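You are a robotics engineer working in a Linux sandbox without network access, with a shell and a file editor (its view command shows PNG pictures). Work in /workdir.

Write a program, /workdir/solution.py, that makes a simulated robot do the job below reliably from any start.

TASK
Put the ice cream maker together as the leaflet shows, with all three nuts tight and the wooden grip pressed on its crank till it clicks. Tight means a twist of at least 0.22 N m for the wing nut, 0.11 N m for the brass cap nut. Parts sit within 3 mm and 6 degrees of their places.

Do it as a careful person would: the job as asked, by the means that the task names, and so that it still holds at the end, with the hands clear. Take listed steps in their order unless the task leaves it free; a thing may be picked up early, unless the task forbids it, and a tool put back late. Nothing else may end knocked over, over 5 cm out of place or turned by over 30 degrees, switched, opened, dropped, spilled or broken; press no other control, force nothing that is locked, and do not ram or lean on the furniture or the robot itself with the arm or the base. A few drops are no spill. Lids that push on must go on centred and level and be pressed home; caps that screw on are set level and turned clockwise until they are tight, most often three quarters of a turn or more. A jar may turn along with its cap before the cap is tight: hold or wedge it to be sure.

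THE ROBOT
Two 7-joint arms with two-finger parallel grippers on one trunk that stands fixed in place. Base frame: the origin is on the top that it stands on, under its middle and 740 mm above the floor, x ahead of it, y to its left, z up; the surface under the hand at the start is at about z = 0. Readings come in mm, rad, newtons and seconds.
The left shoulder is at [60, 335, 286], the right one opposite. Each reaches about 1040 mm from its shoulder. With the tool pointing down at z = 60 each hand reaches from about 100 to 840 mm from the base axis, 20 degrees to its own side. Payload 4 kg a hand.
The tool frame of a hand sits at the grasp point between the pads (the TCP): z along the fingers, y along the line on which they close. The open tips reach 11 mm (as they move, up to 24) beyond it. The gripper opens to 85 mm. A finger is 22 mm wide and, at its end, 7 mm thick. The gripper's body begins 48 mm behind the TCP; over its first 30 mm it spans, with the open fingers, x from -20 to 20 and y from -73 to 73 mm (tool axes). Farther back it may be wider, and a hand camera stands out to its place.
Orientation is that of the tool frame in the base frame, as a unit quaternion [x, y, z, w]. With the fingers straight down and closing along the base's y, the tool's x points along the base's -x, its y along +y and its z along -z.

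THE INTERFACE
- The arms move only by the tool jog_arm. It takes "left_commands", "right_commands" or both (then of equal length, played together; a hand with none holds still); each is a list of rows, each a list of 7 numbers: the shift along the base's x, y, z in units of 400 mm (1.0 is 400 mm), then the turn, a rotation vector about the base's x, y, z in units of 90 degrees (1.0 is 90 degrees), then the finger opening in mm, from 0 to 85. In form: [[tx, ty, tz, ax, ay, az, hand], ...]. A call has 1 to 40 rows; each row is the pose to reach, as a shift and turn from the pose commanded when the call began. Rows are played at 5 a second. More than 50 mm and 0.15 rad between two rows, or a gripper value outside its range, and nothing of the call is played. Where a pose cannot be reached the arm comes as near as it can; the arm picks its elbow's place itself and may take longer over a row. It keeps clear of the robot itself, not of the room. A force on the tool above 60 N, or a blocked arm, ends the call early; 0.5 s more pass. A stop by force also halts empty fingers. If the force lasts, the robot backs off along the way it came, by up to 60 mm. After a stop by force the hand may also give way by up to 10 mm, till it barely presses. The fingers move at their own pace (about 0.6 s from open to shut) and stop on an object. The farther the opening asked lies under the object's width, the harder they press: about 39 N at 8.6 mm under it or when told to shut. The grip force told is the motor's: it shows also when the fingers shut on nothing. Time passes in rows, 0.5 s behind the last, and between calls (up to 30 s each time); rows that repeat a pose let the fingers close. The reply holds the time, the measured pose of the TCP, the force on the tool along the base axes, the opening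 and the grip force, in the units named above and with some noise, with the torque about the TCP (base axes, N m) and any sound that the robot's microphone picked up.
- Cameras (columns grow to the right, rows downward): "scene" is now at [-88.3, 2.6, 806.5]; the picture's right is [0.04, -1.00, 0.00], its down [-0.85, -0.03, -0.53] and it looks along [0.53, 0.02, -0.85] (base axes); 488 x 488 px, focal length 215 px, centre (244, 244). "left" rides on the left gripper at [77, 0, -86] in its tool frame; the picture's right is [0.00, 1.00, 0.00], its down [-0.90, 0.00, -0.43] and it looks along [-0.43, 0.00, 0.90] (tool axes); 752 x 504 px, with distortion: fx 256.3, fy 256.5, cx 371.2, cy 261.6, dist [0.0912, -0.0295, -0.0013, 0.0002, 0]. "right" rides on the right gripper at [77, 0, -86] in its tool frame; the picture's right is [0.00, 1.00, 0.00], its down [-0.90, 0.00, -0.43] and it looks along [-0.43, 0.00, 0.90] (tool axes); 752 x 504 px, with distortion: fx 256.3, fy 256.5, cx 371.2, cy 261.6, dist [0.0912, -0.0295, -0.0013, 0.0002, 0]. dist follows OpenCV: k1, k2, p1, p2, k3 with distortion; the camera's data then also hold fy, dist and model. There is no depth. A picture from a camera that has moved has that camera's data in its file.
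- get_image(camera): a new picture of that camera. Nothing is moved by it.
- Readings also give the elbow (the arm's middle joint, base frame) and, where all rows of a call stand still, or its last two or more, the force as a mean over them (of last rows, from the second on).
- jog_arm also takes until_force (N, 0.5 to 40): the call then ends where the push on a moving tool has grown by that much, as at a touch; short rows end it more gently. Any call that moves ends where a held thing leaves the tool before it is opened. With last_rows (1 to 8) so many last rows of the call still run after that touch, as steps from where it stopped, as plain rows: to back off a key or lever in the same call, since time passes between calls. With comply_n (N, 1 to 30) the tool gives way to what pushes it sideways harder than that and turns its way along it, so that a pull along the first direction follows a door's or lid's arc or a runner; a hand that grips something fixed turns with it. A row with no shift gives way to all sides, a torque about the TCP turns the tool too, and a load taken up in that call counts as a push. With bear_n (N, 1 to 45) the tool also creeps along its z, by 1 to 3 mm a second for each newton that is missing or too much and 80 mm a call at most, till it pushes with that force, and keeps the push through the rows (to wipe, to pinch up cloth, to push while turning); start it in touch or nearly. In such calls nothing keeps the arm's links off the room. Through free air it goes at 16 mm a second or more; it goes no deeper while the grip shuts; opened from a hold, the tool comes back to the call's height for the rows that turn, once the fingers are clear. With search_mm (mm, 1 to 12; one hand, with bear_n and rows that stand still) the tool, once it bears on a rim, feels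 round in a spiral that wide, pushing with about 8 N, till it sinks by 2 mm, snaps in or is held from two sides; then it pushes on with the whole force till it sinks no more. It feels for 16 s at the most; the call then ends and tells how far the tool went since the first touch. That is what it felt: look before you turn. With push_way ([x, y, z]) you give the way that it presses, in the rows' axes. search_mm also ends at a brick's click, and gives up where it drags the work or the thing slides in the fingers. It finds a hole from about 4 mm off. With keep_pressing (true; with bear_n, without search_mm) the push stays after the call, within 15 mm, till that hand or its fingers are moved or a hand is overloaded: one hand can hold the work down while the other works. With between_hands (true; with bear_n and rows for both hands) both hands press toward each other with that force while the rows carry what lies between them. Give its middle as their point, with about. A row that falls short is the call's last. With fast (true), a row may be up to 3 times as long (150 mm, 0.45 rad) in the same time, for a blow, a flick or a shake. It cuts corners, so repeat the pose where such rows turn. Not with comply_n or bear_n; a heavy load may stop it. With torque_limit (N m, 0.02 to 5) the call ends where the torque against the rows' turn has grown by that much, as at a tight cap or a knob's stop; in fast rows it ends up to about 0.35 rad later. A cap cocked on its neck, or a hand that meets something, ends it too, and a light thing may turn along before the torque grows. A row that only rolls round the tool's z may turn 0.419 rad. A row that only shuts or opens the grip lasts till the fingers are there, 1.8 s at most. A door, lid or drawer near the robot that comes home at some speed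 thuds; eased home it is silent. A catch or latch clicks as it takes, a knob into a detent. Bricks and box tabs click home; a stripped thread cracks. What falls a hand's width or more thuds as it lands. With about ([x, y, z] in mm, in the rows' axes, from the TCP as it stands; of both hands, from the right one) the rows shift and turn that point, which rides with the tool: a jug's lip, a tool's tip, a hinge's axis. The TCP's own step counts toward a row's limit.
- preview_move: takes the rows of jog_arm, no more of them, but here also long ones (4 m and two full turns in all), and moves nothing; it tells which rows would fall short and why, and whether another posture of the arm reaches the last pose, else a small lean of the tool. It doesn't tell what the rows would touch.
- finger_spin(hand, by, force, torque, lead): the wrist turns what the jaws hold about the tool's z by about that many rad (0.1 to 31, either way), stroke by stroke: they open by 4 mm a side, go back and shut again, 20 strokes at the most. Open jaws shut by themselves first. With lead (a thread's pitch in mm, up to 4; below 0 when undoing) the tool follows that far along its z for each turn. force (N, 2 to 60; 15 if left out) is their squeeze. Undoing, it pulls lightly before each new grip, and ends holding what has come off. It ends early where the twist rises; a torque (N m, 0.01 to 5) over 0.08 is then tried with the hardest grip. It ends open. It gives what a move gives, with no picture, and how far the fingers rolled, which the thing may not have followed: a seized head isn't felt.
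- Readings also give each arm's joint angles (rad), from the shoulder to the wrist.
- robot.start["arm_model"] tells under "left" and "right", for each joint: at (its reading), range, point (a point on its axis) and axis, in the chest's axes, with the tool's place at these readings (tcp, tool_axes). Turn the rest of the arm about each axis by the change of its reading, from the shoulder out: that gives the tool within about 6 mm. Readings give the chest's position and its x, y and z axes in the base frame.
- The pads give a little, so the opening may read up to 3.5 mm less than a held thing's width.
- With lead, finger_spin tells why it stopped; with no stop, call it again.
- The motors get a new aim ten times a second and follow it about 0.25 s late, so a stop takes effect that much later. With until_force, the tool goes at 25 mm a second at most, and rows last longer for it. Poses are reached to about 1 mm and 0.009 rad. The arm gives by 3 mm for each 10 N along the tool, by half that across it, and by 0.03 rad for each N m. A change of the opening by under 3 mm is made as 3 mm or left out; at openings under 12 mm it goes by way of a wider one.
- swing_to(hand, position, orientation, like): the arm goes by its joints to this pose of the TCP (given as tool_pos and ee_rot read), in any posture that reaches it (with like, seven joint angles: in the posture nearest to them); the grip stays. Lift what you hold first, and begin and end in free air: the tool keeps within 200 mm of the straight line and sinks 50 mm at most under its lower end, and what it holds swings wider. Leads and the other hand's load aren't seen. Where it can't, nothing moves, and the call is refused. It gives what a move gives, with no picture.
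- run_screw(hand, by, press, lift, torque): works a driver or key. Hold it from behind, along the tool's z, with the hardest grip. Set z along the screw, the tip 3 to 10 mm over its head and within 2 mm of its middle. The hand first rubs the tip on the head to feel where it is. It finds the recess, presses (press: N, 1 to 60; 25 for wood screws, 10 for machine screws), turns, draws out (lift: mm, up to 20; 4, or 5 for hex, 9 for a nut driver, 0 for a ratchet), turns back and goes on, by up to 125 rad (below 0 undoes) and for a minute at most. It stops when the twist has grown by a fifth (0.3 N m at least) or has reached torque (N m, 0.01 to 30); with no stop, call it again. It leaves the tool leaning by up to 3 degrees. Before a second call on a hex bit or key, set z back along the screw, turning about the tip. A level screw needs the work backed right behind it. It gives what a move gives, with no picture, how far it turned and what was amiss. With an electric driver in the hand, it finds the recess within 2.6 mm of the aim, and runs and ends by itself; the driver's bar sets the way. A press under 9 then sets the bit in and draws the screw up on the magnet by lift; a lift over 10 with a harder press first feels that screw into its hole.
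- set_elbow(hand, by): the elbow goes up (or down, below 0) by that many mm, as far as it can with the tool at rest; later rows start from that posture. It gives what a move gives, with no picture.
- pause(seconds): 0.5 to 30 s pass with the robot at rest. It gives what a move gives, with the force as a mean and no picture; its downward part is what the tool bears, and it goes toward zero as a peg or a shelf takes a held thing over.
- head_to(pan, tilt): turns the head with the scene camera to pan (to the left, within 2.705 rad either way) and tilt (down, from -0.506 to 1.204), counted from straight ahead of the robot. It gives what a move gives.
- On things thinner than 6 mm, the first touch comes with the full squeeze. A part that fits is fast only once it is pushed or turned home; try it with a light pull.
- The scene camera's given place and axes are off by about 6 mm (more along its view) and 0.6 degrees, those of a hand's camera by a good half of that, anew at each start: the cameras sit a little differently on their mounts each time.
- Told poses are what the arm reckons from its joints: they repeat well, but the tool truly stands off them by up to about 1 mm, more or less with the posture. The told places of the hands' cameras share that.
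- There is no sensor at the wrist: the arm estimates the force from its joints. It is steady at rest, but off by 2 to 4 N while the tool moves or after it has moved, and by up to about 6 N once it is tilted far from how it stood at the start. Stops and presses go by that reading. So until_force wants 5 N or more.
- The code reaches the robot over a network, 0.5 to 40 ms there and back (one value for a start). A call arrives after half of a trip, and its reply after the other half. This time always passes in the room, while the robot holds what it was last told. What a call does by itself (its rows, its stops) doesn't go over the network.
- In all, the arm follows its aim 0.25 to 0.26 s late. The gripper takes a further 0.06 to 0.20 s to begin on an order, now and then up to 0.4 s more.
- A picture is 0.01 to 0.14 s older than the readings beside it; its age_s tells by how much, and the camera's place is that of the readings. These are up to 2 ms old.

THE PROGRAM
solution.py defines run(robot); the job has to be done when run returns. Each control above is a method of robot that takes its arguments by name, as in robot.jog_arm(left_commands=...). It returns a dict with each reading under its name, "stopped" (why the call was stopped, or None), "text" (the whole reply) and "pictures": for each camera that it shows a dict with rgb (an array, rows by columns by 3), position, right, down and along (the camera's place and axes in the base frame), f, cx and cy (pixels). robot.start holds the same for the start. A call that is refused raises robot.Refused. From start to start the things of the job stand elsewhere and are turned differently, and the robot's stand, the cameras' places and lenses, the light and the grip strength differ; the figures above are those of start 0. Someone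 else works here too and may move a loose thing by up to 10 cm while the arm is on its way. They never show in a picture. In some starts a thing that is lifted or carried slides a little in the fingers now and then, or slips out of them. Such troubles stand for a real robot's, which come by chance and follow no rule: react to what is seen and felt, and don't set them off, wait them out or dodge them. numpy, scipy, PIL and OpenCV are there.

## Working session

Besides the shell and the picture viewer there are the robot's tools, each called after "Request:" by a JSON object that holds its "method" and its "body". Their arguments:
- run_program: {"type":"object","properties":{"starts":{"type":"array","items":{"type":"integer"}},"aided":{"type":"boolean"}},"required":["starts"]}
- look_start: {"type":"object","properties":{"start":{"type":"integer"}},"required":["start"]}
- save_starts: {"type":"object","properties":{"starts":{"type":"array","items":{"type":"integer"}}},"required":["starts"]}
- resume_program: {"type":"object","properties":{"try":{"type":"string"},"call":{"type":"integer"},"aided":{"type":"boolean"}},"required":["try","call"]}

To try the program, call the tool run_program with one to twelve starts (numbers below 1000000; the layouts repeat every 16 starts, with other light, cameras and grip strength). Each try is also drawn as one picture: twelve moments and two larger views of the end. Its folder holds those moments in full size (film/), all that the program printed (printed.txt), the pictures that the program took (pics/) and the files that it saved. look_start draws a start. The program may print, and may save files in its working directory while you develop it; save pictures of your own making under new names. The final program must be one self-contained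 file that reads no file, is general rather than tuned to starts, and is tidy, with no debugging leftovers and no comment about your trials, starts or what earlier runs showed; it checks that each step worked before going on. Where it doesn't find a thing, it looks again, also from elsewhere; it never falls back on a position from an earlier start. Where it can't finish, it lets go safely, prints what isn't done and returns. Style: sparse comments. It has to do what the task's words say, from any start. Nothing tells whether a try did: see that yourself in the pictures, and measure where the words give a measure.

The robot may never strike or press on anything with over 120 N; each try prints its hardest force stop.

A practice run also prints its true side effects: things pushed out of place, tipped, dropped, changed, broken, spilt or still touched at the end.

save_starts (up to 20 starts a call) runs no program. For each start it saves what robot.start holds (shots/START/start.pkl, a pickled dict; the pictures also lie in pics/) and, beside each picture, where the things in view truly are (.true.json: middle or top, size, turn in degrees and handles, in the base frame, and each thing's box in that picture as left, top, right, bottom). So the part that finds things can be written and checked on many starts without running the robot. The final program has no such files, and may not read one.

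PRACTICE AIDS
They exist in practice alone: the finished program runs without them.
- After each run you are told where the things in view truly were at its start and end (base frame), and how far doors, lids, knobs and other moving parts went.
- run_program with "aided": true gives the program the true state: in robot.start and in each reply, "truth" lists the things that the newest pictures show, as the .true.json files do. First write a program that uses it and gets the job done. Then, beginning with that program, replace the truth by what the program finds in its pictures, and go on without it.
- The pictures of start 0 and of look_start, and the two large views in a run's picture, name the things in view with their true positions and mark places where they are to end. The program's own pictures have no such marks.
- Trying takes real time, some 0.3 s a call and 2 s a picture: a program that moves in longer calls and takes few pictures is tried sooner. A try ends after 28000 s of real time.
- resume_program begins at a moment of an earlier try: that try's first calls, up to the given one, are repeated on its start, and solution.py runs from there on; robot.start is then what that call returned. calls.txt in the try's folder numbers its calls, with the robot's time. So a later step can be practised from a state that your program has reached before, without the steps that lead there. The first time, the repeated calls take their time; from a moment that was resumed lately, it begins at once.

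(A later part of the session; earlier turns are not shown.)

View /tmp/m.png

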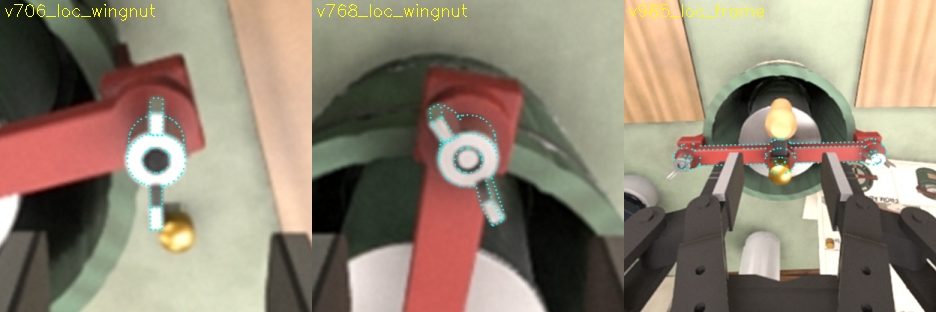

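```bash
cd /workdir && cat src/e_parts.py src/f_find.py
```

```text
# ---------------------------------------------------------------- the parts
# Each has its z along its axis, upwards as assembled, and its origin at its underside.

STUD_X, STUD_TOP, RIM_Z, LUG_Z = 110.0, 207.0, 160.0, 180.0


def both_sides(*solids):
    return [s * [k, 1, 1] for s in solids for k in (1, -1)]


def plate(corners, half):
    return np.array([(x, y, z) for x, z in corners for y in (-half, half)], float)


PAIL = Shape([lathe((84, 0), (100, RIM_Z), sides=48),
              *both_sides(box(94, 124, -16, 16, 166, LUG_Z),
                          lathe((4, LUG_Z), (4, STUD_TOP), sides=16, at=(STUD_X, 0)))],
             [ring(88, RIM_Z, 48)])
CAN = Shape([lathe((50, 0), (50, 145), sides=48)], [ring(47.8, 145, 48)])
DASHER = Shape([lathe((1.5, 0), (3.5, 3), (3.5, 10), sides=12), lathe((5, 10), (5, 184.5), sides=16),
                box(-3.8, 3.8, -3.8, 3.8, 184.5, 196.5),
                lathe((2.8, 196.5), (2.8, 207), sides=12),
                *[box(-43, 43, -1.5, 1.5, z - 3, z + 3) for z in (13.5, 48.3, 83.3)],
                *[box(-2, 2, -38, 38, z - 3, z + 3) for z in (14, 115.7)],
                *[box(-2.7, 2.7, y - 3.5, y + 3.5, 12, 119) for y in (-40.5, 40.5)]])
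LID = Shape([lathe((47.3, 0), (47.3, 8), sides=48), lathe((53, 8), (53, 11), sides=48), lathe((14.5, 11), (14.5, 26))],
            [ring(5.5, 26)])
FRAME = Shape([box(-102, 102, -11, 11, 0, 10), lathe((17.5, 0), (17.5, 22)),
               *both_sides(lathe((15, 0), (15, 11), at=(STUD_X, 0)))],
              [ring(5.5, 22), *both_sides(ring(4.6, 11, at=(STUD_X, 0)))])
WING_NUT = Shape([lathe((8.5, 0), (8.5, 15), sides=24),
                  *both_sides(plate([(8, 2.5), (10.5, 2.8), (19.4, 16.3), (18, 24), (11.2, 23), (8, 15.5)], 1.7))],
                 [ring(4, 15, 16)], [ring(4, 0, 16)])
CRANK = Shape([box(-11, 11, -11, 11, 0, 12), box(11, 75, -8, 8, 0, 8), lathe((4, 8), (4, 33), (3, 36), sides=16, at=(65, 0))],
              [np.array([(4.3, 4.3, 12), (-4.3, 4.3, 12), (-4.3, -4.3, 12), (4.3, -4.3, 12)])])
CAP_NUT = Shape([lathe((11.85, 0), (11.85, 14), (11.5, 16.2), (6.3, 19.1), (0.1, 20.5))],
                [ring(11.5, 16.2)], [ring(3.6, 0, 16)])
GRIP = Shape([lathe((10, 0), (10, 30)), lathe(*[(13.3 * np.cos(a), 38 + 13.3 * np.sin(a)) for a in np.arange(-48, 54, 14.4) * DEG])],
             [ring(8, 48.6)], [ring(4.5, 0, 16)])
SLAB = box(-120, 120, -150, 150, 0, 8)
LABEL = np.array([(-42, -149, 8), (42, -149, 8), (42, -136, 8), (-42, -136, 8)], float)
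CAN_BOARD = Shape([SLAB, lathe((40, 8), (40, 19), at=(0, -74))], [LABEL])
FRAME_BOARD = Shape([SLAB, box(-114, -61, -76, -64, 8, 18), box(-114, -61, 64, 76, 8, 18)], [LABEL])
LEAFLET = Shape([np.r_[box(-210, 210, -96, -94, 0, 1), box(-210, 210, 54, 56, 264, 265)],
                 box(-210, 210, -94, 96, 0, 2)])

# The robot's column and the posts of its arms.
STAND = Shape([lathe((44, 0), (44, 85), sides=16), box(-135, 74, -25, 25, 80, 110),
               rod(np.array([0, 0, 120]), np.array([-110, 0, 700]), 22),
               *[lathe((47, 0), (47, 160), (55, 260), (55, 335), sides=16, at=(60, y)) for y in (-330, 330)]])
# The head, and a wall that keeps each arm from reaching round behind the column.
KEEP_OUT = Shape([box(-170, -30, -70, 70, 680, 860), box(-600, -135, -5, 5, 80, 860)])


def staves(profile, count):
    """A hollow wall as convex pieces."""
    rings = np.array([ring(r, z, count) for r, z in profile])
    return [np.r_[rings[:, k - 1], rings[:, k]] for k in range(count)]


def leaning(tilt, side=90):
    """The upward direction in a thing that leans by tilt degrees, with that side of it raised."""
    return level(side * DEG) * np.sin(tilt * DEG) + EZ * np.cos(tilt * DEG)


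class Pinch(NamedTuple):
    """A place for the fingers: they close along way on point, which lies depth behind their tips."""
    point: np.ndarray
    way: np.ndarray
    width: float
    depth: float
    cost: float = 0.0


def all_round(height, width, depth, cost=0.0, radius=0.0):
    return [Pinch(height * EZ + radius * way, way, width, depth, cost)
            for way in ring(1, 0, 24)[:24 if radius else 12]]


class Kind:
    """A sort of thing.

    paint: points within it, by colour. rests: its upward directions when it lies about, the
    usual ones first. folds: how many turns about its axis look alike, 0 for a round thing.
    floor: the usual height of what it lies on. bulk: its shape with its hollows.
    end_paints: replace paint while its top or its underside is up, for flanks that then mirror the table.
    snug: the snugness that is asked of a fit, for a thing whose colour says little.
    """

    def __init__(self, name, shape, paint, rests=([EZ],), folds=0, floor=4.0, bulk=None, pinches=(),
                 end_paints=None, snug=0.0):
        self.name, self.shape, self.rests, self.folds, self.floor, self.snug = name, shape, rests, folds, floor, snug
        self.bulk, self.pinches, self.paint, self.end_paints = bulk or shape, pinches, paint, end_paints or [paint] * 2
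        self.radius = norm(shape.points - shape.middle).max()
        self.rolls = folds == 0 and self.radius < 40

    def painted(self, T):
        paint = self.paint if -0.4 < T[2, 2] < 0.9 else self.end_paints[int(T[2, 2] < 0)]
        return {colour: apply(T, points) for colour, points in paint.items()}

    def skin(self):
        return surface(self.shape.solids, np.clip(self.radius / 8, 4, 10))

    def balls_at(self, T, radius=1.0):
        return np.c_[apply(T, self.skin), np.full(len(self.skin), radius)]

    def lowest(self, T):
        return (T[..., 2, :3] @ self.shape.points.T).min(-1) + T[..., 2, 3]

    def likes(self, rest, upward):
        """The rest, turned about the thing's axis as far as it looks alike, nearest to upward."""
        if self.folds == 0:
            return unit(upward * [1, 1, 0] + 1e-9 * EX) * norm(rest[:2]) + rest[2] * EZ
        return rest * [-1, -1, 1] if self.folds == 2 and rest[:2] @ upward[:2] < 0 else rest

    def nearest(self, rests, upward):
        return max((self.likes(rest, upward) for rest in rests), key=lambda rest: rest @ upward)

    def resting(self, upward, yaw, floor):
        """The pose in which it lies on that level with its middle over the origin."""
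        T = pose(R=turn(yaw * EZ) @ axes(upward, EX if abs(upward[0]) < 0.9 else EY).T)
        return shifted(T, [*-apply(T, self.shape.middle)[:2], floor - self.lowest(T)])

    def yaws(self, upward, step):
        folds = self.folds if upward[2] ** 2 > 0.9999 else 1
        return np.linspace(0, 2 * np.pi / folds, round(2 * np.pi / folds / step), False) if folds else [0.0]

    def twin(self, T, like):
        """Of the poses that look just like T, the one nearest to like."""
        R = T[:3, :3].T @ like[:3, :3]
        yaw = np.arctan2(R[1, 0] - R[0, 1], R[0, 0] + R[1, 1])
        return T @ upright(0, yaw - wrap(yaw, 2 * np.pi / self.folds) if self.folds else yaw)

    def grasps(self):
        """Tool poses in the thing's frame, each with its pinch."""
        poses, pinches, small = [], [], self.radius < 35
        rests = np.array([rest * [k, k, 1] for rest in sum(self.rests, []) for k in (1, -1)])
        for pinch, flip in itertools.product(self.pinches, (1, -1)):
            y = unit(pinch.way) * flip
            ways = turn(np.outer(np.arange(24) * 15 * DEG, y)) @ (EY if y[2] else EZ)
            ways = np.r_[ways, rests[np.abs(rests @ y) < 0.01]]
            balls = np.concatenate([hand_balls(round(pinch.width) + play) for play in ((3, 9) if small else (9,))])
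            for z in -unit(np.unique(ways.round(3), axis=0)):
                R = axes(z, np.cross(y, z))
                for aside in (0, -3.5, 3.5, -6.5, 6.5) if small and z[2] > -0.99 else (0,):
                    G = pose(pinch.point + R @ [aside, 0, pinch.depth - tip_reach(pinch.width)], R)
                    if not self.bulk.meets(apply(G, balls[:, :3]), balls[:, 3]):
                        poses.append(G)
                        pinches.append(pinch._replace(cost=pinch.cost + 0.03 * abs(aside)))
        return np.array(poses), pinches


def on_axis(*heights):
    return np.outer(heights, EZ)


pail_kind = Kind(
    "pail", PAIL,
    {"pail": np.r_[ring(94, RIM_Z, 12), ring(60, 130, 4)], "red": grid([-118, -104, 104, 118], [-9, 9], [176])},
    folds=2, floor=0,
    bulk=Shape(staves([(72, 0), (85, 0), (88, RIM_Z), (101, RIM_Z)], 16) + PAIL.solids[1:]
               + both_sides(plate([(90, 85), (99, 85), (116, 166), (98, 166)], 16))))
leaflet_kind = Kind(
    "leaflet", LEAFLET,
    {"paper": [(x, -96 + 0.57 * z, z) for x, z in grid(np.arange(-200, 201, 80), [10, 90, 170, 255])],
     "table": np.r_[grid(np.arange(-200, 201, 100), [-110, 110], [0]), grid([-224, 224], [-90, 0, 90], [0])]},
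    folds=1, floor=0, bulk=Shape([LEAFLET.points]))
board_paint = {"board": grid(np.arange(-112, 113, 56), np.arange(-130, 141, 54), [8]),
               "paper": grid([-36, 36], [-142], [8])}
board_kinds = [Kind("board", shape, board_paint, folds=1, floor=0) for shape in (CAN_BOARD, FRAME_BOARD)]
can_kind = Kind(
    "can", CAN, {"steel": np.r_[ring(43, 145, 12), ring(22, 145, 4)]}, ([EZ, leaning(8)], [leaning(90)]),
    bulk=Shape(staves([(47.8, 0), (50, 0), (47.8, 145), (50, 145)], 16)), pinches=all_round(135, 2.5, 12, radius=49))
dasher_kind = Kind(
    "dasher", DASHER,
    {"steel": np.r_[on_axis(*range(10, 200, 20)), grid([-36, 36], [0], [13.5, 48.3, 83.3])],
     "beech": grid([0], [-41, 41], [25, 50, 75, 105])},
    ([leaning(90, 45), leaning(90, 135)], [leaning(tilt, side) for tilt in (80, 102) for side in (45, 135)],
     [leaning(tilt, side) for tilt in (15, 30, 45, 62) for side in (0, 45, 90, 135)]),
    folds=2, pinches=all_round(136, 10, 12) + all_round(152, 10, 12, 0.4) + all_round(167, 10, 13, 1.2))
lid_kind = Kind(
    "lid", LID, {"bright": np.r_[ring(46, 10, 12), ring(28, 10, 6)]}, ([EZ], [leaning(8), leaning(160), -EZ]),
    pinches=all_round(19, 29, 6.5) + all_round(21, 29, 4.5, 0.5))
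frame_kind = Kind(
    "frame", FRAME, {"red": np.r_[grid([-119, -90, -60, -30, 30, 60, 90, 119], [-5, 5], [8]), ring(12, 20, 4)]},
    ([EZ, leaning(6, 0)], [leaning(90), leaning(174, 0)]), folds=2, floor=12,
    pinches=[Pinch(13 * EZ, EY, 35, 9), *all_round(17, 35, 5, 0.6), Pinch(22 * EZ, EX, 35, 8, 2.0)])
crank_kind = Kind(
    "crank", CRANK, {"dark": np.r_[grid([-8, 8], [-8, 8], [10]), grid([20, 35, 50, 71], [-4, 4], [6])]},
    ([EZ], [leaning(90, 90), leaning(90, -90), leaning(160, 0)]), folds=1, floor=8,
    pinches=[Pinch(7 * EZ, EY, 22, 5), Pinch(np.array([30, 0, 5]), EY, 16, 3.5, 0.8),
             Pinch(np.array([65, 0, 22]), EX, 8, 5, 2.0)])
cap_kind = Kind(
    "cap nut", CAP_NUT, {"brass": np.r_[ring(7, 10, 6), on_axis(14)]}, ([EZ, leaning(90), leaning(148), -EZ],),
    pinches=all_round(10, 23.5, 6.5) + all_round(9, 23.5, 2.5, 2.0)[::3])
grip_kind = Kind(
    "grip", GRIP, {"beech": np.r_[ring(6, 5, 3), ring(6, 20, 3), ring(8, 38, 4), on_axis(44)]},
    ([leaning(85), leaning(72), leaning(99), EZ, -EZ],), snug=0.45,
    pinches=all_round(38, 26.5, 7) + all_round(12, 20.6, 6))
wing_points = [(-15, 0, 18), (15, 0, 18), (-10, 0, 10), (10, 0, 10), (0, 0, 4), (0, 0, 11)]
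wing_kind = Kind(
    "wing nut", WING_NUT, {"steel": wing_points},
    ([leaning(90), leaning(127), EZ], [leaning(90, side) for side in (70, 80, 100, 110)]), folds=2, snug=0.35,
    end_paints=[{"steel": np.r_[ring(6.2, 15, 6), grid([-14.5, 14.5], [0], [23.5])]}, {"dull": wing_points}],
    pinches=[Pinch(9 * EZ, EY, 17, 6.5), Pinch(17 * EZ, EX, 38.5, 4.5),
             *[Pinch(17 * EZ, level(a * DEG), 38, 4.5 + abs(a) / 6.8, 2.0) for a in (-10, 10, -20, 20)],
             *[Pinch(np.array([0, y, 7.5]), EZ, 15, 2.7, 1.0) for y in (-5.5, 5.5)]])


# ---------------------------------------------------------------- their places in the machine
# The pail's frame has its x along the studs and its y towards the crank.

CAN_Z, FOOT_Z, LID_Z, FRAME_Z, CRANK_Z, SHAFT_TOP = 16.0, 19.5, 153.0, 181.0, 204.0, 226.5
PIN_X, PIN_FOOT, PIN_TOP = 65.0, 8.0, 36.0
STUD_END, SHAFT_END, PIN_END = 3.2, 2.0, 2.7
CRANK_YAW = 90 * DEG


class Seat(NamedTuple):
    """Where a part may go, from how high it is lowered, and which grasps will do for that."""
    places: np.ndarray
    rise: float
    allows: object


class Thread(NamedTuple):
    """The heights of a nut when set on and when home, and how it is turned."""
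    start: float
    home: float
    pitch: float
    squeeze: float
    torque: float


def all_ways(place, count=24, first=0.0):
    return np.array([upright(place, first + k * 2 * np.pi / count) for k in range(count)])


def from_above(degrees, suits=lambda grasp, pinch: True):
    return lambda grasp, pinch: -grasp[2, 2] > np.cos(degrees * DEG) and suits(grasp, pinch)


THREADS = {wing_kind: Thread(200.6, 193.0, 1.25, 30, 0.4), cap_kind: Thread(222.0, 216.0, 1.0, 15, 0.2)}
SEATS = {
    can_kind: Seat(all_ways(CAN_Z * EZ), 205, from_above(20)),
    dasher_kind: Seat(all_ways(FOOT_Z * EZ, 4, CRANK_YAW), 200,
                      from_above(65, lambda grasp, pinch: grasp[2, 0] < 0.01)),
    lid_kind: Seat(all_ways(LID_Z * EZ), 95, from_above(10)),
    frame_kind: Seat(all_ways(FRAME_Z * EZ, 2), 65, from_above(20)),
    wing_kind: Seat(np.concatenate([all_ways([x, 0, THREADS[wing_kind].start]) for x in (STUD_X, -STUD_X)]), 35,
                    from_above(1, lambda grasp, pinch: pinch.way[1] == 1)),
    crank_kind: Seat(all_ways(CRANK_Z * EZ, 1, CRANK_YAW), 45, from_above(1, lambda grasp, pinch: pinch.point[0] == 0)),
    cap_kind: Seat(all_ways(THREADS[cap_kind].start * EZ), 35, from_above(1)),
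    grip_kind: Seat(all_ways([0, PIN_X, CRANK_Z + PIN_FOOT]), 50, from_above(1, lambda grasp, pinch: pinch.point[2] > 30)),
}


# ---------------------------------------------------------------- finding things

class Scan:
    """What several views show of a patch of the table, on level planes."""

    def __init__(self, views, low, high, step, known=(), table=None):
        self.views, self.step = views, step
        self.axes = [np.arange(low[i], high[i], step) for i in (0, 1)]
        self.places = grid(*self.axes, [0.0])
        self.size = (len(self.axes[0]), len(self.axes[1]))
        self.covers = [v.cover([*known, *([(v.gripper, v.tool)] if v.gripper else [])]) for v in views]
        for view, cover in zip(views, self.covers):
            cover[np.isfinite(view.robot_cover)] = 0
        self.allowed = np.ones(self.size, bool)
        if table is not None:
            self.allowed = (depth_within(table, self.places) > -25).reshape(self.size)
        self.layers = {}

    def layer(self, colour, z):
        """The share of the views in which each place at this height has the colour."""
        z = round(z / self.step / 1.5) * self.step * 1.5
        if (colour, z) not in self.layers:
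            X, total, weight = self.places + z * EZ, 0, 0.3
            for view, cover in zip(self.views, self.covers):
                free, uv = view.before(X, cover)
                w = (free * (600 / norm(X - view.eye)) ** 2).reshape(self.size)
                uv = uv.astype(np.float32).reshape(*self.size, 2)
                total, weight = total + w * cv2.remap(view.colour(colour), uv, None, cv2.INTER_LINEAR), weight + w
            self.layers[colour, z] = np.float32((total + 0.1) / weight)
        return self.layers[colour, z]

    def mean_at(self, colour, points):
        total = 0
        for x, y, z in points:
            shift = np.float32([[1, 0, -round(y / self.step)], [0, 1, -round(x / self.step)]])
            total += cv2.warpAffine(self.layer(colour, z), shift, self.size[::-1], flags=cv2.INTER_NEAREST)
        return total / len(points)

    def matches(self, kind, T, count, contrast):
        """The places at which the kind, turned like T, has its colours within it and not around it."""
        paint = kind.painted(T)
        score = np.average([self.mean_at(*item) for item in paint.items()], 0, list(map(len, paint.values())))
        ways, corners = ring(1, 0, 10), apply(T, kind.shape.points)
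        around = corners[(corners @ ways.T).argmax(0)] + (5 + 1.5 * self.step) * ways
        score = np.float32(score - contrast * self.mean_at(next(iter(paint)), around)) * self.allowed
        for _ in range(count):
            i, j = np.unravel_index(score.argmax(), self.size)
            yield score[i, j], shifted(T, [self.axes[0][i], self.axes[1][j], 0])
            cv2.circle(score, (int(j), int(i)), int(20 / self.step) + 2, 0, -1)


def depth_within(polygon, X):
    """How far the points lie within a convex polygon, given by the equations of its sides."""
    return -(X[..., :2] @ polygon[:, :2].T + polygon[:, 2]).max(-1)


def find_table(views):
    scan = Scan(views, (-300, -900), (1100, 800), 10)
    green = cv2.morphologyEx(np.uint8(scan.layer("table", 0) > 0.55), cv2.MORPH_OPEN, np.ones((3, 3)))
    _, labels, stats, _ = cv2.connectedComponentsWithStats(green)
    top = (stats[labels, cv2.CC_STAT_AREA] > 100) & (green > 0)
    if not top.any():
        raise Trouble("the table is not to be seen")
    corners = cv2.boxPoints(cv2.minAreaRect(np.float32(scan.places[top.ravel(), :2])))
    return ConvexHull(corners).equations


def colour_fit(kind, T, views, others=()):
    """The share of the kind's painted points that have their colours in the pictures."""
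    values = [0.0]
    for view in views:
        for colour, X in kind.painted(T).items():
            values += list(sample(view.colour(colour), view.project(X[view.shows(X, others)])))
    return float(np.sum(values) / (len(values) - 0.5))


def likeness(kind, T, views, others=(), glare=0.0):
    """From 0 to 1: how well the pictures show such a thing at this pose; glare is the worth of its outline alone."""
    return support(kind.shape, T, views, others) * max(np.sqrt(colour_fit(kind, T, views, others)), glare)


def best_views(kind, T, views, others=(), count=3):
    X = apply(T, kind.skin[::len(kind.skin) // 20])
    worth = np.array([v.shows(X, others).mean() / norm(X.mean(0) - v.eye) for v in views])
    return [views[k] for k in np.argsort(-worth)[:count] if worth[k] > 0.35 * worth.max()]


def lying_near(kind, T):
    """A prior for a thing that rests about at this pose."""
    if kind.floor == 0:
        return near(T, np.array([30, 30, 0.3]), np.array([0.002, 0.002, 0.3]))
    return near(T, np.array([15, 15, 5.0]), np.array([0.12, 0.12, 0.3]))


def fitted(kind, T, views, others=(), glare=0.0):
    T = refine(kind.shape, T, views, lying_near(kind, T), others)
    for shape, U in others if kind.radius < 35 else ():
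        X = apply(inverse(U) @ T, np.r_[kind.skin, [kind.shape.solids[0].mean(0)]])
        if shape.meets(X, np.full(len(X), -3.0)):
            return 0.0, T
    trust = min(snugness(kind.shape, T, views, others) / kind.snug, 1) if kind.snug else 1
    return trust * likeness(kind, T, views, others, glare), T


def pinpoint(kind, T, views, others=()):
    """Corrects the place and heading of a thing whose height and tilt are known."""
    return refine(kind.shape, T, views, near(T, np.array([5, 5, 0.2]), np.array([0.004, 0.004, 0.1])), others)


def rivals(kind, T, views, others):
    """Fits that are easily mistaken for this one: turned about, and shifted lengthwise."""
    views = best_views(kind, T, views, others)
    lengthwise = T[:3, np.ptp(kind.shape.points, axis=0).argmax()] * [1, 1, 0]
    shifts = np.outer(np.linspace(-0.4, 0.4, 101) * kind.radius, lengthwise)
    about = EX if kind.rolls and abs(T[2, 2]) > 0.9 else EZ
    starts = turned(T, np.pi * about, apply(T, kind.shape.middle)), slide(kind.shape, T, views, shifts, others)[1]
    return [fitted(kind, start, views, others) for start in starts]


def stubby_fit(kind, starts, views, others):
    """The best fit of a thing whose outline is much the same however it lies."""
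    ranked = []
    for T in starts:
        some = best_views(kind, T, views, others)
        score, T = fitted(kind, T, some, others)
        ranked.append((score * snugness(kind.shape, T, some, others), score, T))
    return max(ranked, key=lambda item: item[0])[1:]


def varied(kind, guesses, each, places):
    """The first guesses, which hold a pose second; of a small thing, so many from each of several places."""
    if kind.radius > 35:
        return guesses[:each]
    kept, middles = [], []
    for guess in guesses:
        middle = apply(guess[1], kind.shape.middle)
        if len(kept) < each * places and sum(norm(middle - other) < 30 for other in middles) < each:
            kept.append(guess)
            middles.append(middle)
    return kept


def search(kind, scan, others, wide):
    """The pose at which the scan shows such a thing best, with its likeness; a wide scan has more places to try."""
    best = (0.0, None)
    turn_step = np.clip(14 / kind.radius, 6 * DEG, 24 * DEG)
    passes = ((2, 1.0), (5, 0.5)) if wide and kind.radius < 35 else ((1, 0.5),)
    for (breadth, contrast), rests in itertools.product(passes, kind.rests):
        turns = [kind.resting(upward, yaw, kind.floor) for upward in rests for yaw in kind.yaws(upward, turn_step)]
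        count = breadth * max(3 if kind.radius < 60 else 1, 10 // len(turns))
        guesses = [found for T in turns for found in scan.matches(kind, T, count, contrast)]
        guesses.sort(key=lambda guess: -guess[0])
        slid = []
        for score, T in varied(kind, guesses, 90 if 35 < kind.radius < 60 else 36, 3 * breadth):
            views = best_views(kind, T, scan.views, others)
            if score > max(0.12, 0.55 * guesses[0][0] / breadth) and views:
                edges, T = slide(kind.shape, T, views, spread(2 * scan.step, scan.step / 2), others)
                slid.append((edges * np.sqrt(score), T, views))
        slid.sort(key=lambda item: -item[0])
        if kind.radius < 18 and slid:
            return stubby_fit(kind, [T for _, T, _ in slid[:len(turns) + 3]], scan.views, others)
        fits = [fitted(kind, T, views, others) for _, T, views in varied(kind, slid, 6, 2 * breadth)]
        best = max([best, *fits], key=lambda fit: fit[0])
        if best[1] is not None:
            best = max(best, *rivals(kind, best[1], scan.views, others), key=lambda fit: fit[0])
        if best[0] > 0.5:
            break
    return best
```

```bash
cd /workdir && sed -n 30,120p src/a_math.py; cat src/c_view.py; cat dev/build.sh
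```

```text
# ---------------------------------------------------------------- poses

def norm(v):
    return np.linalg.norm(v, axis=-1)


def unit(v):
    v = np.asarray(v, float)
    return v / np.maximum(norm(v), 1e-12)[..., None]


def wrap(angle, period=2 * np.pi):
    return (angle + period / 2) % period - period / 2


def heading(v):
    return np.arctan2(v[1], v[0])


def level(angle):
    return np.array([np.cos(angle), np.sin(angle), 0.0])


def between(a, b):
    return np.arccos(np.clip(unit(a) @ unit(b), -1, 1))


def turn(rotvec):
    return Rotation.from_rotvec(rotvec).as_matrix()


def rotvec_of(R):
    return Rotation.from_matrix(R[:3, :3]).as_rotvec()


def pose(p=(0, 0, 0), R=None):
    T = np.eye(4)
    T[:3, 3] = p
    if R is not None:
        T[:3, :3] = R[:3, :3]
    return T


def upright(p, yaw=0.0):
    return pose(p, turn(yaw * EZ))


def axes(z, x):
    """The rotation with this z axis and its x axis nearest to x."""
    z = unit(z)
    y = unit(np.cross(z, x))
    return np.stack([np.cross(y, z), y, z], axis=-1)


def inverse(T):
    return pose(-T[:3, :3].T @ T[:3, 3], T[:3, :3].T)


def apply(T, X):
    return np.asarray(X, float) @ T[:3, :3].T + T[:3, 3]


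def shifted(T, d):
    return pose(T[:3, 3] + d, T)


def turned(T, rotvec, about):
    R = turn(rotvec)
    return pose(about + R @ (T[:3, 3] - about), R @ T[:3, :3])


def gap(A, B):
    """Distance and angle between two poses."""
    return norm(A[:3, 3] - B[:3, 3]), norm(rotvec_of(A[:3, :3] @ B[:3, :3].T))


def tool_down(p, yaw=0.0, lean=0.0, side=0.0):
    """The tool pointing down with its camera looking towards yaw; lean lowers the camera."""
    return pose(p, turn(yaw * EZ) @ np.diag([-1.0, 1, -1]) @ turn(-lean * EY) @ turn(side * EX))


def grid(*ranges):
    return np.stack(np.meshgrid(*ranges, indexing="ij"), -1).reshape(-1, len(ranges))


# ---------------------------------------------------------------- pictures

NOMINAL_MOUNT = pose([77, 0, -86.5], axes([-0.4297, 0, 0.903], EY))

# Straight stretches of one open finger's outline, in the tool frame: from, to, points on it.
FINGER_EDGES = (
    (6.40, -42.61, 10.72, -6.90, -42.60, 10.62, 5),
    (-10.53, -42.60, 6.67, -10.65, -42.58, -24.95, 8),
    (10.04, -48.03, 8.91, 9.88, -43.36, 9.13, 3),
    (7.25, -55.97, -22.40, 7.14, -55.96, -7.69, 6),
    (7.20, -66.58, -33.27, 7.15, -61.75, -31.46, 4),
    (12.15, -72.15, -55.05, 12.25, -73.70, -42.18, 8),
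    (17.10, -30.41, -48.15, 17.26, -21.86, -58.16, 8),
    (10.35, -14.35, -48.63, 10.40, -8.62, -48.66, 5),
    (10.37, -6.88, -48.90, 10.31, -1.30, -50.37, 4),
    (12.20, -69.40, -34.84, 12.13, -67.47, -34.63, 2),
    (12.25, -73.67, -38.92, 12.11, -71.40, -35.52, 3),
    (16.04, -52.84, -35.87, 11.84, -53.77, -28.92, 3),
    (7.99, -22.11, -53.34, 8.91, -17.70, -51.00, 4),
)
USUAL_TINT = np.array([-0.07, -0.16])
HUE_AND_LIGHT = np.c_[1.6 * (np.eye(3) - 1 / 3), np.full(3, 1 / 3)].astype(np.float32)


# Ranges of View.tones, counted from those of the table.
COLOURS = {
    "table": ((-0.02, 0.02), (-0.02, 0.02), (-0.6, 0.4)),
    "pail": ((-0.25, -0.11), (-0.12, 0.04), (-2.0, 0.1)),
    "red": ((0.55, 1.5), (-0.1, 0.2), (-1.8, 0.0)),
    "steel": ((0.03, 0.11), (0.12, 0.25), (-1.2, 0.8)),
    "dull": ((0.05, 0.13), (0.04, 0.2), (-1.2, 0.1)),
    "bright": ((0.03, 0.09), (0.12, 0.25), (-0.2, 0.8)),
    "dark": ((0.0, 0.12), (0.11, 0.25), (-2.0, -0.5)),
    "brass": ((0.1, 0.5), (-2.0, -0.33), (-1.0, 0.8)),
    "beech": ((0.16, 0.34), (-0.3, -0.16), (-0.4, 0.6)),
    "board": ((0.19, 0.3), (-0.18, 0.0), (-0.6, 0.4)),
    "paper": ((0.06, 0.12), (0.03, 0.09), (-0.1, 0.7)),
}
PALE = ("steel", "dull", "bright", "paper")


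def sample(image, uv):
    return map_coordinates(image, [uv[..., 1], uv[..., 0]], order=1, mode="nearest")


def told_camera(picture):
    return pose(picture["position"], axes(picture["along"], picture["right"]))


class View:
    """A picture with its camera's pose; for a hand camera also the tool's pose and opening."""

    def __init__(self, picture, camera, tool=None, width=85.0, robot=(), tint=USUAL_TINT):
        self.picture, self.camera, self.tool, self.width = picture, camera, tool, width
        self.robot, self.tint = robot, tint
        self.eye = camera[:3, 3]
        self.rgb = picture["rgb"]
        self.size = np.array(self.rgb.shape[1::-1])
        self.f = np.array([picture["f"], picture.get("fy", picture["f"])])
        self.centre = np.array([picture["cx"], picture["cy"]]) - 0.5
        self.dist = np.array(picture.get("dist", np.zeros(5)), float)
        self.gripper = None if tool is None else gripper_shape(round(width))
        self.cache = {}

    def project(self, X, camera=None):
        camera = self.camera if camera is None else camera
        c = (X - camera[:3, 3]) @ camera[:3, :3]
        depth = np.maximum(c[..., 2], 1e-3)
        x, y = np.clip(c[..., 0] / depth, -1.8, 1.8), np.clip(c[..., 1] / depth, -1.4, 1.4)
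        k1, k2, p1, p2 = self.dist[:4]
        r = x * x + y * y
        g = 1 + k1 * r + k2 * np.minimum(r, 3.2) ** 2
        return self.centre + self.f * np.stack([x * g + 2 * p1 * x * y + p2 * (r + 2 * x * x),
                                                y * g + p1 * (r + 2 * y * y) + 2 * p2 * x * y], -1)

    def rays(self, uv):
        d = (np.asarray(uv, float).reshape(-1, 1, 2) - self.centre) / self.f
        d = cv2.undistortPointsIter(d, np.eye(3), self.dist, None, None, (3, 30, 1e-7))[:, 0]
        return unit(np.c_[d, np.ones(len(d))] @ self.camera[:3, :3].T)

    def on_plane(self, uv, z):
        d = self.rays(uv)
        return self.eye + d * ((z - self.eye[2]) / np.minimum(d[:, 2], -1e-3))[:, None]

    def inside(self, uv, border=4):
        return np.all((uv > border) & (uv < self.size - 1 - border), -1)

    def cover(self, things):
        """For each pixel, about how far away the nearest of these things is."""
        depth = np.full(self.rgb.shape[:2], np.inf, np.float32)
        patches = []
        for shape, T in things:
            for skin in shape.skins:
                X = apply(T, skin)
                X = X[(X - self.eye) @ self.camera[:3, 2] > 0.3 * norm(X - self.eye)]
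                if len(X) > 3:
                    patches.append((norm(X - self.eye).min(), cv2.convexHull(self.project(X).astype(np.int32))))
        for distance, hull in sorted(patches, key=lambda patch: -patch[0]):
            cv2.fillConvexPoly(depth, hull, float(distance))
        return cv2.erode(depth, np.ones((5, 5)))

    def robot_cover(self):
        return self.cover(self.robot)

    def before(self, X, depth):
        """Which points are in the picture and nearer than depth, and their pixels."""
        uv = self.project(X)
        free = self.inside(uv) & ((X - self.eye) @ self.camera[:3, 2] > 15)
        u, v = np.round(uv[free]).astype(int).T
        free[free] = norm(X[free] - self.eye) < depth[v, u]
        return free, uv

    def shows(self, X, others=()):
        """Which points are in the picture and not hidden by the robot or by other things."""
        free = self.before(X, self.robot_cover)[0]
        blockers = list(others) if self.tool is None else [(self.gripper, self.tool), *others]
        for shape, T in blockers:
            into = inverse(T)
            free[free] = ~shape.hides(apply(into, X[free]), apply(into, self.eye), -0.4)
        return free

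    def tones(self):
        """Logarithms of red over green, blue over green, and green."""
        c = np.log(cv2.GaussianBlur(self.rgb.astype(np.float32), (0, 0), 0.8) + 4)
        return np.dstack([c[..., 0] - c[..., 1], c[..., 2] - c[..., 1], c[..., 1]])

    def colour(self, name):
        """How well each pixel fits one of COLOURS."""
        if name not in self.cache:
            some = self.tones[::4, ::4]
            table = some[(norm(some[..., :2] - self.tint) < 0.03) & (some[..., 2] > 4.2), 2]
            light = np.median(table) if len(table) > 500 else 5.1
            tones = self.tones - np.float32([*self.tint, light])
            low, high = np.float32(COLOURS[name]).T
            # A clipped channel only bounds the hue from one side.
            red, green, blue = np.split(np.float32(0.2) * (self.rgb > 247), 3, 2)
            low = low - red * np.float32([1, 0, 0])
            if name in PALE:
                low, high = low - blue * np.float32([0, 1, 0]), high + green * np.float32([1, 1, 0])
            beyond = np.maximum(np.maximum(low - tones, tones - high), 0) / np.float32([0.035, 0.035, 0.2])
            self.cache[name] = np.exp(-0.5 * np.sum(beyond ** 2, 2))
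        return self.cache[name]

    def tensor(self, blur):
        """Products of the colour gradients, with changes of hue counted more than of light."""
        if blur not in self.cache:
            c = cv2.GaussianBlur(self.rgb.astype(np.float32), (0, 0), blur)
            scale = np.hypot(blur, 1) / 8 / (cv2.GaussianBlur(c, (0, 0), 6) + 25)
            gx, gy = (cv2.Sobel(c, -1, i, 1 - i) * scale @ HUE_AND_LIGHT for i in (1, 0))
            self.cache[blur] = np.dstack([(a * b).sum(2) for a, b in ((gx, gx), (gx, gy), (gy, gy))])
        return self.cache[blur]

    def edge(self, uv, n, blur=0.7):
        """Strength of an edge that crosses the normals n at the pixels uv."""
        flat = uv.reshape(-1, uv.shape[-2], 2).astype(np.float32)
        J = cv2.remap(self.tensor(blur), flat, None, cv2.INTER_LINEAR).reshape(*uv.shape[:-1], 3)
        x, y = n[..., 0], n[..., 1]
        across = J[..., 0] * x * x + 2 * J[..., 1] * x * y + J[..., 2] * y * y
        return np.sqrt(np.maximum(across - 1.5 * (J[..., 0] + J[..., 2] - across), 0))

    def contour(self, shape, T, others=(), step=3.0):
        """The shape's visible edge points (base frame), their pixels and normals there."""
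        eye = apply(inverse(T), self.eye)
        X, along = shape.outline(eye, step * norm(eye - shape.points.mean(0)) / self.f[0])
        X, along = apply(T, X), along @ T[:3, :3].T
        free = self.shows(X, others)
        X, along = X[free], along[free]
        uv = self.project(X)
        return X, uv, unit(self.project(X + 0.1 * along) - uv)[:, ::-1] * [1, -1]


def table_tint(views):
    """The table's hue as one camera shows it: the one that has the boards' hue beside it."""
    X = grid(np.arange(100.0, 700, 6), np.arange(-350.0, 350, 6), [0])
    hues = np.concatenate([v.tones[tuple(v.project(X[v.shows(X)]).astype(int).T[::-1])][:, :2] for v in views])
    bins = np.arange(-0.7025, 0.7, 0.005)
    votes = np.histogram2d(*hues.T, [bins, bins])[0]
    boards = np.roll(cv2.GaussianBlur(votes, (0, 0), 7), (-44, 10), (0, 1))
    tints = grid(bins[1:], bins[1:]) - 0.0025
    votes = cv2.GaussianBlur(votes, (0, 0), 3) * np.sqrt(boards + 0.01)
    return tints[(votes.ravel() * np.exp(-(norm(tints - USUAL_TINT) / 0.3) ** 2)).argmax()]


def finger_mount(views):
    """Where a hand camera sits in the tool frame, from the outline of its open fingers."""
    ends = np.array(FINGER_EDGES)
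    X = np.concatenate([np.linspace(e[:3], e[3:6], int(e[6])) for e in ends])
    along = np.repeat(unit(ends[:, 3:6] - ends[:, :3]), ends[:, 6].astype(int), 0)
    X, along = np.r_[X, X * [1, -1, 1]], np.r_[along, along * [-1, 1, -1]]
    grey = np.mean([cv2.cvtColor(v.rgb, cv2.COLOR_RGB2GRAY) for v in views], 0, dtype=np.float32)

    def mount(x):
        return NOMINAL_MOUNT @ pose(x[:3], turn(x[3:6]))

    def pixels(x, points=X):
        return views[0].project(points, mount(x))

    x = np.zeros(7)
    n = unit(pixels(x, X + 0.1 * along) - pixels(x))[:, ::-1] * [1, -1]
    shifts = grid(np.arange(-12.0, 12.1), np.arange(-12.0, 12.1), np.arange(-22.0, 22.1))
    uv = views[0].project(X - (shifts @ NOMINAL_MOUNT[:3, :3].T)[:, None], NOMINAL_MOUNT)
    soft = cv2.GaussianBlur(np.sqrt(grey), (0, 0), 1.5)
    contrast = np.clip(sample(soft, uv + 2.5 * n) - sample(soft, uv - 2.5 * n), -1, 2)
    x[:3] = shifts[contrast.sum(1).argmax()]
    grey = cv2.GaussianBlur(grey, (0, 0), 0.8)
    for reach in (6, 3, 2):
        uv, s = pixels(x), np.arange(-reach - 1, reach + 1.01, 0.25)
        line = uv[:, None] + s[:, None] * n[:, None]
        profile = sum(sample(grey, line + k * (n[:, ::-1] * [1, -1])[:, None]) for k in (-1, 0, 1)) / 3
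        rise = profile[:, 8:] - profile[:, :-8]
        top = rise.max(1, keepdims=True)
        weight = np.exp((rise - top) / (0.08 * np.abs(top) + 1e-6))
        found = uv + n * (weight @ s[4:-4] / weight.sum(1))[:, None]
        good = (top[:, 0] > np.maximum(12, rise[:, [0, -1]].max(1))) & views[0].inside(uv)

        def misses(y):
            across = (np.sum((pixels(y) - found) * n, 1) + y[6])[good]
            return np.r_[across / 0.3, y[:3] / 6, y[3:6] / 0.006, y[6] / 0.5]

        x = least_squares(misses, x, loss="cauchy", x_scale=[1, 1, 1, 0.01, 0.01, 0.01, 1]).x
    if np.sum(np.abs(misses(x)[:-7]) < 3) < 0.6 * views[0].inside(pixels(x)).sum():
        raise Trouble("the fingers are not to be made out in the pictures")
    return mount(x)


# ---------------------------------------------------------------- fitting shapes to pictures

EDGE = 0.02


def moved_by(T, x):
    return pose(T[:3, 3] + x[:3], turn(x[3:6]) @ T[:3, :3])


def support(shape, T, views, others=()):
    """The share of the shape's visible outline that lies on edges of the pictures."""
    hits = []
    for view in views:
        X, uv, n = view.contour(shape, T, others)
        if len(X):
            line = uv[:, None] + np.array([-3.0, -0.7, 0, 0.7, 3])[:, None] * n[:, None]
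            e = view.edge(line, n[:, None])
            peak = e[:, 1:4].max(1)
            hits.append(np.clip((peak - e[:, [0, 4]].min(1)) / EDGE, 0, 1))
    hits = np.concatenate(hits) if hits else []
    return float(np.sum(hits) / (len(hits) + 8))


def refine(shape, T, views, prior, others=(), reaches=(6, 4, 3, 2, 1.5)):
    """Moves the pose till the shape's outline lies on the pictures' edges.

    prior(T) gives residuals, in standard deviations, for what else is known of the pose.
    """
    for reach in reaches:
        seen = []
        s = np.arange(-reach - 0.5, reach + 0.51, 0.5)
        for view in views:
            X, uv, n = view.contour(shape, T, others)
            if len(X) < 4:
                continue
            line = uv[:, None] + s[:, None] * n[:, None]
            side = (n[:, ::-1] * [1, -1])[:, None]
            e = sum(view.edge(line + k * side, n[:, None]) for k in (-1.2, 0, 1.2)) / 3
            before, mid, after = e[:, :-2], e[:, 1:-1], e[:, 2:]
            peaks = (mid >= before) & (mid > after) & (mid > 0.35 * EDGE)
            value = peaks * mid / (mid + 2 * EDGE) * np.exp(-(s[1:-1] / reach) ** 2)
            k = (np.arange(len(X)), value.argmax(1))
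            bend = np.minimum(before[k] - 2 * mid[k] + after[k], -1e-9)
            offset = s[1:-1][k[1]] + 0.25 * np.clip((before[k] - after[k]) / bend, -1, 1)
            weight = peaks[k] * np.minimum(mid[k] / (1.5 * EDGE), 1)
            seen.append((view, apply(inverse(T), X), uv + offset[:, None] * n, n, weight))
        if not seen:
            break
        weight = np.concatenate([item[4] for item in seen])

        def misses(x):
            U = moved_by(T, x)
            return np.concatenate([np.sum((v.project(apply(U, X)) - uv) * n, 1)
                                   for v, X, uv, n, _ in seen] + [prior(U)])

        for _ in range(3):
            r = misses(np.zeros(6))
            steps = np.diag([0.05] * 3 + [5e-4] * 3)
            J = np.stack([(misses(d) - r) / d.max() for d in steps], 1)
            w = np.ones(len(r))
            w[:len(weight)] = 0.5 * weight / (1 + (r[:len(weight)] / (0.3 * reach)) ** 2)
            H = J.T @ (J * w[:, None]) + np.diag([0.02] * 3 + [20.0] * 3)
            T = moved_by(T, -np.linalg.solve(H, J.T @ (w * r)))
    return T


def snugness(shape, T, views, others=()):
    """How well the outline keeps to the very ridges of the edges; stricter than support."""
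    values = [0.0]
    for view in views:
        U = refine(shape, T, [view], near(T, np.array([2, 2, 0.2]), 0.02), others, (2, 1.5))
        X, uv, n = view.contour(shape, U, others, 2)
        if len(X):
            e = view.edge(uv[:, None] + np.arange(-3, 3.1)[:, None] * n[:, None], n[:, None])
            values += list((e[:, 3] / (e.max(1) + 0.5 * EDGE)) ** 3)
    return float(np.mean(values))


def slide(shape, T, views, shifts, others=(), blur=1.5):
    """The best of these shifts of the pose, and how well the outline meets edges there."""
    total, count = np.zeros(len(shifts)), 8
    for view in views:
        X, uv, n = view.contour(shape, T, others, step=4.0)
        if len(X):
            e = view.edge(view.project(X + shifts[:, None]), n, blur)
            total += (e / (e + 1.5 * EDGE)).sum(1)
            count += len(X)
    k = total.argmax()
    return total[k] / count, shifted(T, shifts[k])


def spread(radius, step, heights=(0.0,)):
    line = np.arange(-round(radius / step), round(radius / step) + 1) * step
    shifts = grid(line, line, heights)
    return shifts[norm(shifts[:, :2]) <= radius + 0.1]


def near(T0, shift, angle):
    """A prior: within these deviations of T0, along and about the base axes."""
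    return lambda T: np.r_[(T[:3, 3] - T0[:3, 3]) / shift, rotvec_of(T @ inverse(T0)) / angle]

#!/bin/sh
cd /workdir; cat src/*.py "$@" > solution.py; python3 -m py_compile solution.py
```

```bash
cd /workdir && sh dev/build.sh && python3 - <<'E'
import ast, re, collections
s = open('solution.py').read(); t = ast.parse(s)
names = collections.Counter(re.findall(r'[A-Za-z_][A-Za-z_0-9]*', s))
defs = [n.name for n in ast.walk(t) if isinstance(n, (ast.FunctionDef, ast.ClassDef))] + [x.id for n in t.body if isinstance(n, ast.Assign) for g in n.targets for x in ast.walk(g) if isinstance(x, ast.Name)]
print('unused:', [d for d in defs if names[d] < 2])
for f in ast.walk(t):
    if isinstance(f, ast.FunctionDef):
        used = {x.id for x in ast.walk(f) if isinstance(x, ast.Name) and isinstance(x.ctx, ast.Load)}
        for a in f.args.args:
            if a.arg not in used and a.arg != 'self': print('unused arg', f.name, a.arg)
        for x in ast.walk(f):
            if isinstance(x, ast.Name) and isinstance(x.ctx, ast.Store) and x.id not in used and x.id != '_': print('unused local', f.name, x.id)
for i, l in enumerate(s.split('\n'), 1):
    if len(l) > 120: print(i, len(l), l.strip()[:150])
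print(len(s.split('\n')))
E
grep -n "on_plane\|\.rays(\|tool_down(.*side" solution.py; grep -n "open(\|pickle\|truth\|start [0-9]" solution.py
```

```text
unused: ['on_plane']
unused local slide uv
737 126 CRANK = Shape([box(-11, 11, -11, 11, 0, 12), box(11, 75, -8, 8, 0, 8), lathe((4, 8), (4, 33), (3, 36), sides=16, at=(65, 0))],
741 133 GRIP = Shape([lathe((10, 0), (10, 30)), lathe(*[(13.3 * np.cos(a), 38 + 13.3 * np.sin(a)) for a in np.arange(-48, 54, 14.4) * DEG])],
959 123 grip_kind: Seat(all_ways([0, PIN_X, CRANK_Z + PIN_FOOT]), 50, from_above(1, lambda grasp, pinch: pinch.point[2] > 30)),
1535 121 known = [(Shape(t.kind.shape.solids[1:]) if t in self.boards and thing not in self.boards else t.kind.shape, t.T)
1801 121 return Access(cost + price + 0.5 * hand.arm.cost(np.array(found)).max(), tool, opening, lift, *found[1:])
1875 122 and is_clear(*carried(body, along_line(np.eye(4), pose(shift), 8)), obstacles)]).reshape(-1, 3)
1880 124 return shifts[np.argsort(costs + [8 * (not self.within_grasp(thing, shifted(thing.T, shift))) for shift in shifts])]
2055 121 free = refine(kind.shape, T, [before, view], near(T, np.array([5, 5, 2]), np.array([0.004, 0.004, 0.1])), others)
2212 122 inner, outer = (sample(light, view.project(places[:, None] + r * ways)).mean(1) for r in (radius - 0.6, radius + 0.6))
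2245 124 for along, across, rise, dip in grid([0, 35, -35, -75, -130, -200, -280], [0, -45, 45, -75, 75], [0, 50], [0, 0.5]):
2280 122 T = max((slide(shape, start, [view], spread(4, 0.6), others, 0.7) for start in starts), key=lambda fit: fit[0])[1]
2367 122 hand, tool = self.hover(nut, pinch.point[2] - pinch.depth + tip_reach(pinch.width), 46, hands, not nut.kind.folds)
2412 124 for hand, angles in itertools.product(self.hands, grid(np.arange(-60, 61, 15) * DEG, np.array([55, 65, 75]) * DEG)):
2648
106:def tool_down(p, yaw=0.0, lean=0.0, side=0.0):
333:    def on_plane(self, uv, z):
334:        d = self.rays(uv)
2406:        return back(tool_down(pin, heading(-self.crank.T[:3, 0]) + aside, lean), 15)
```

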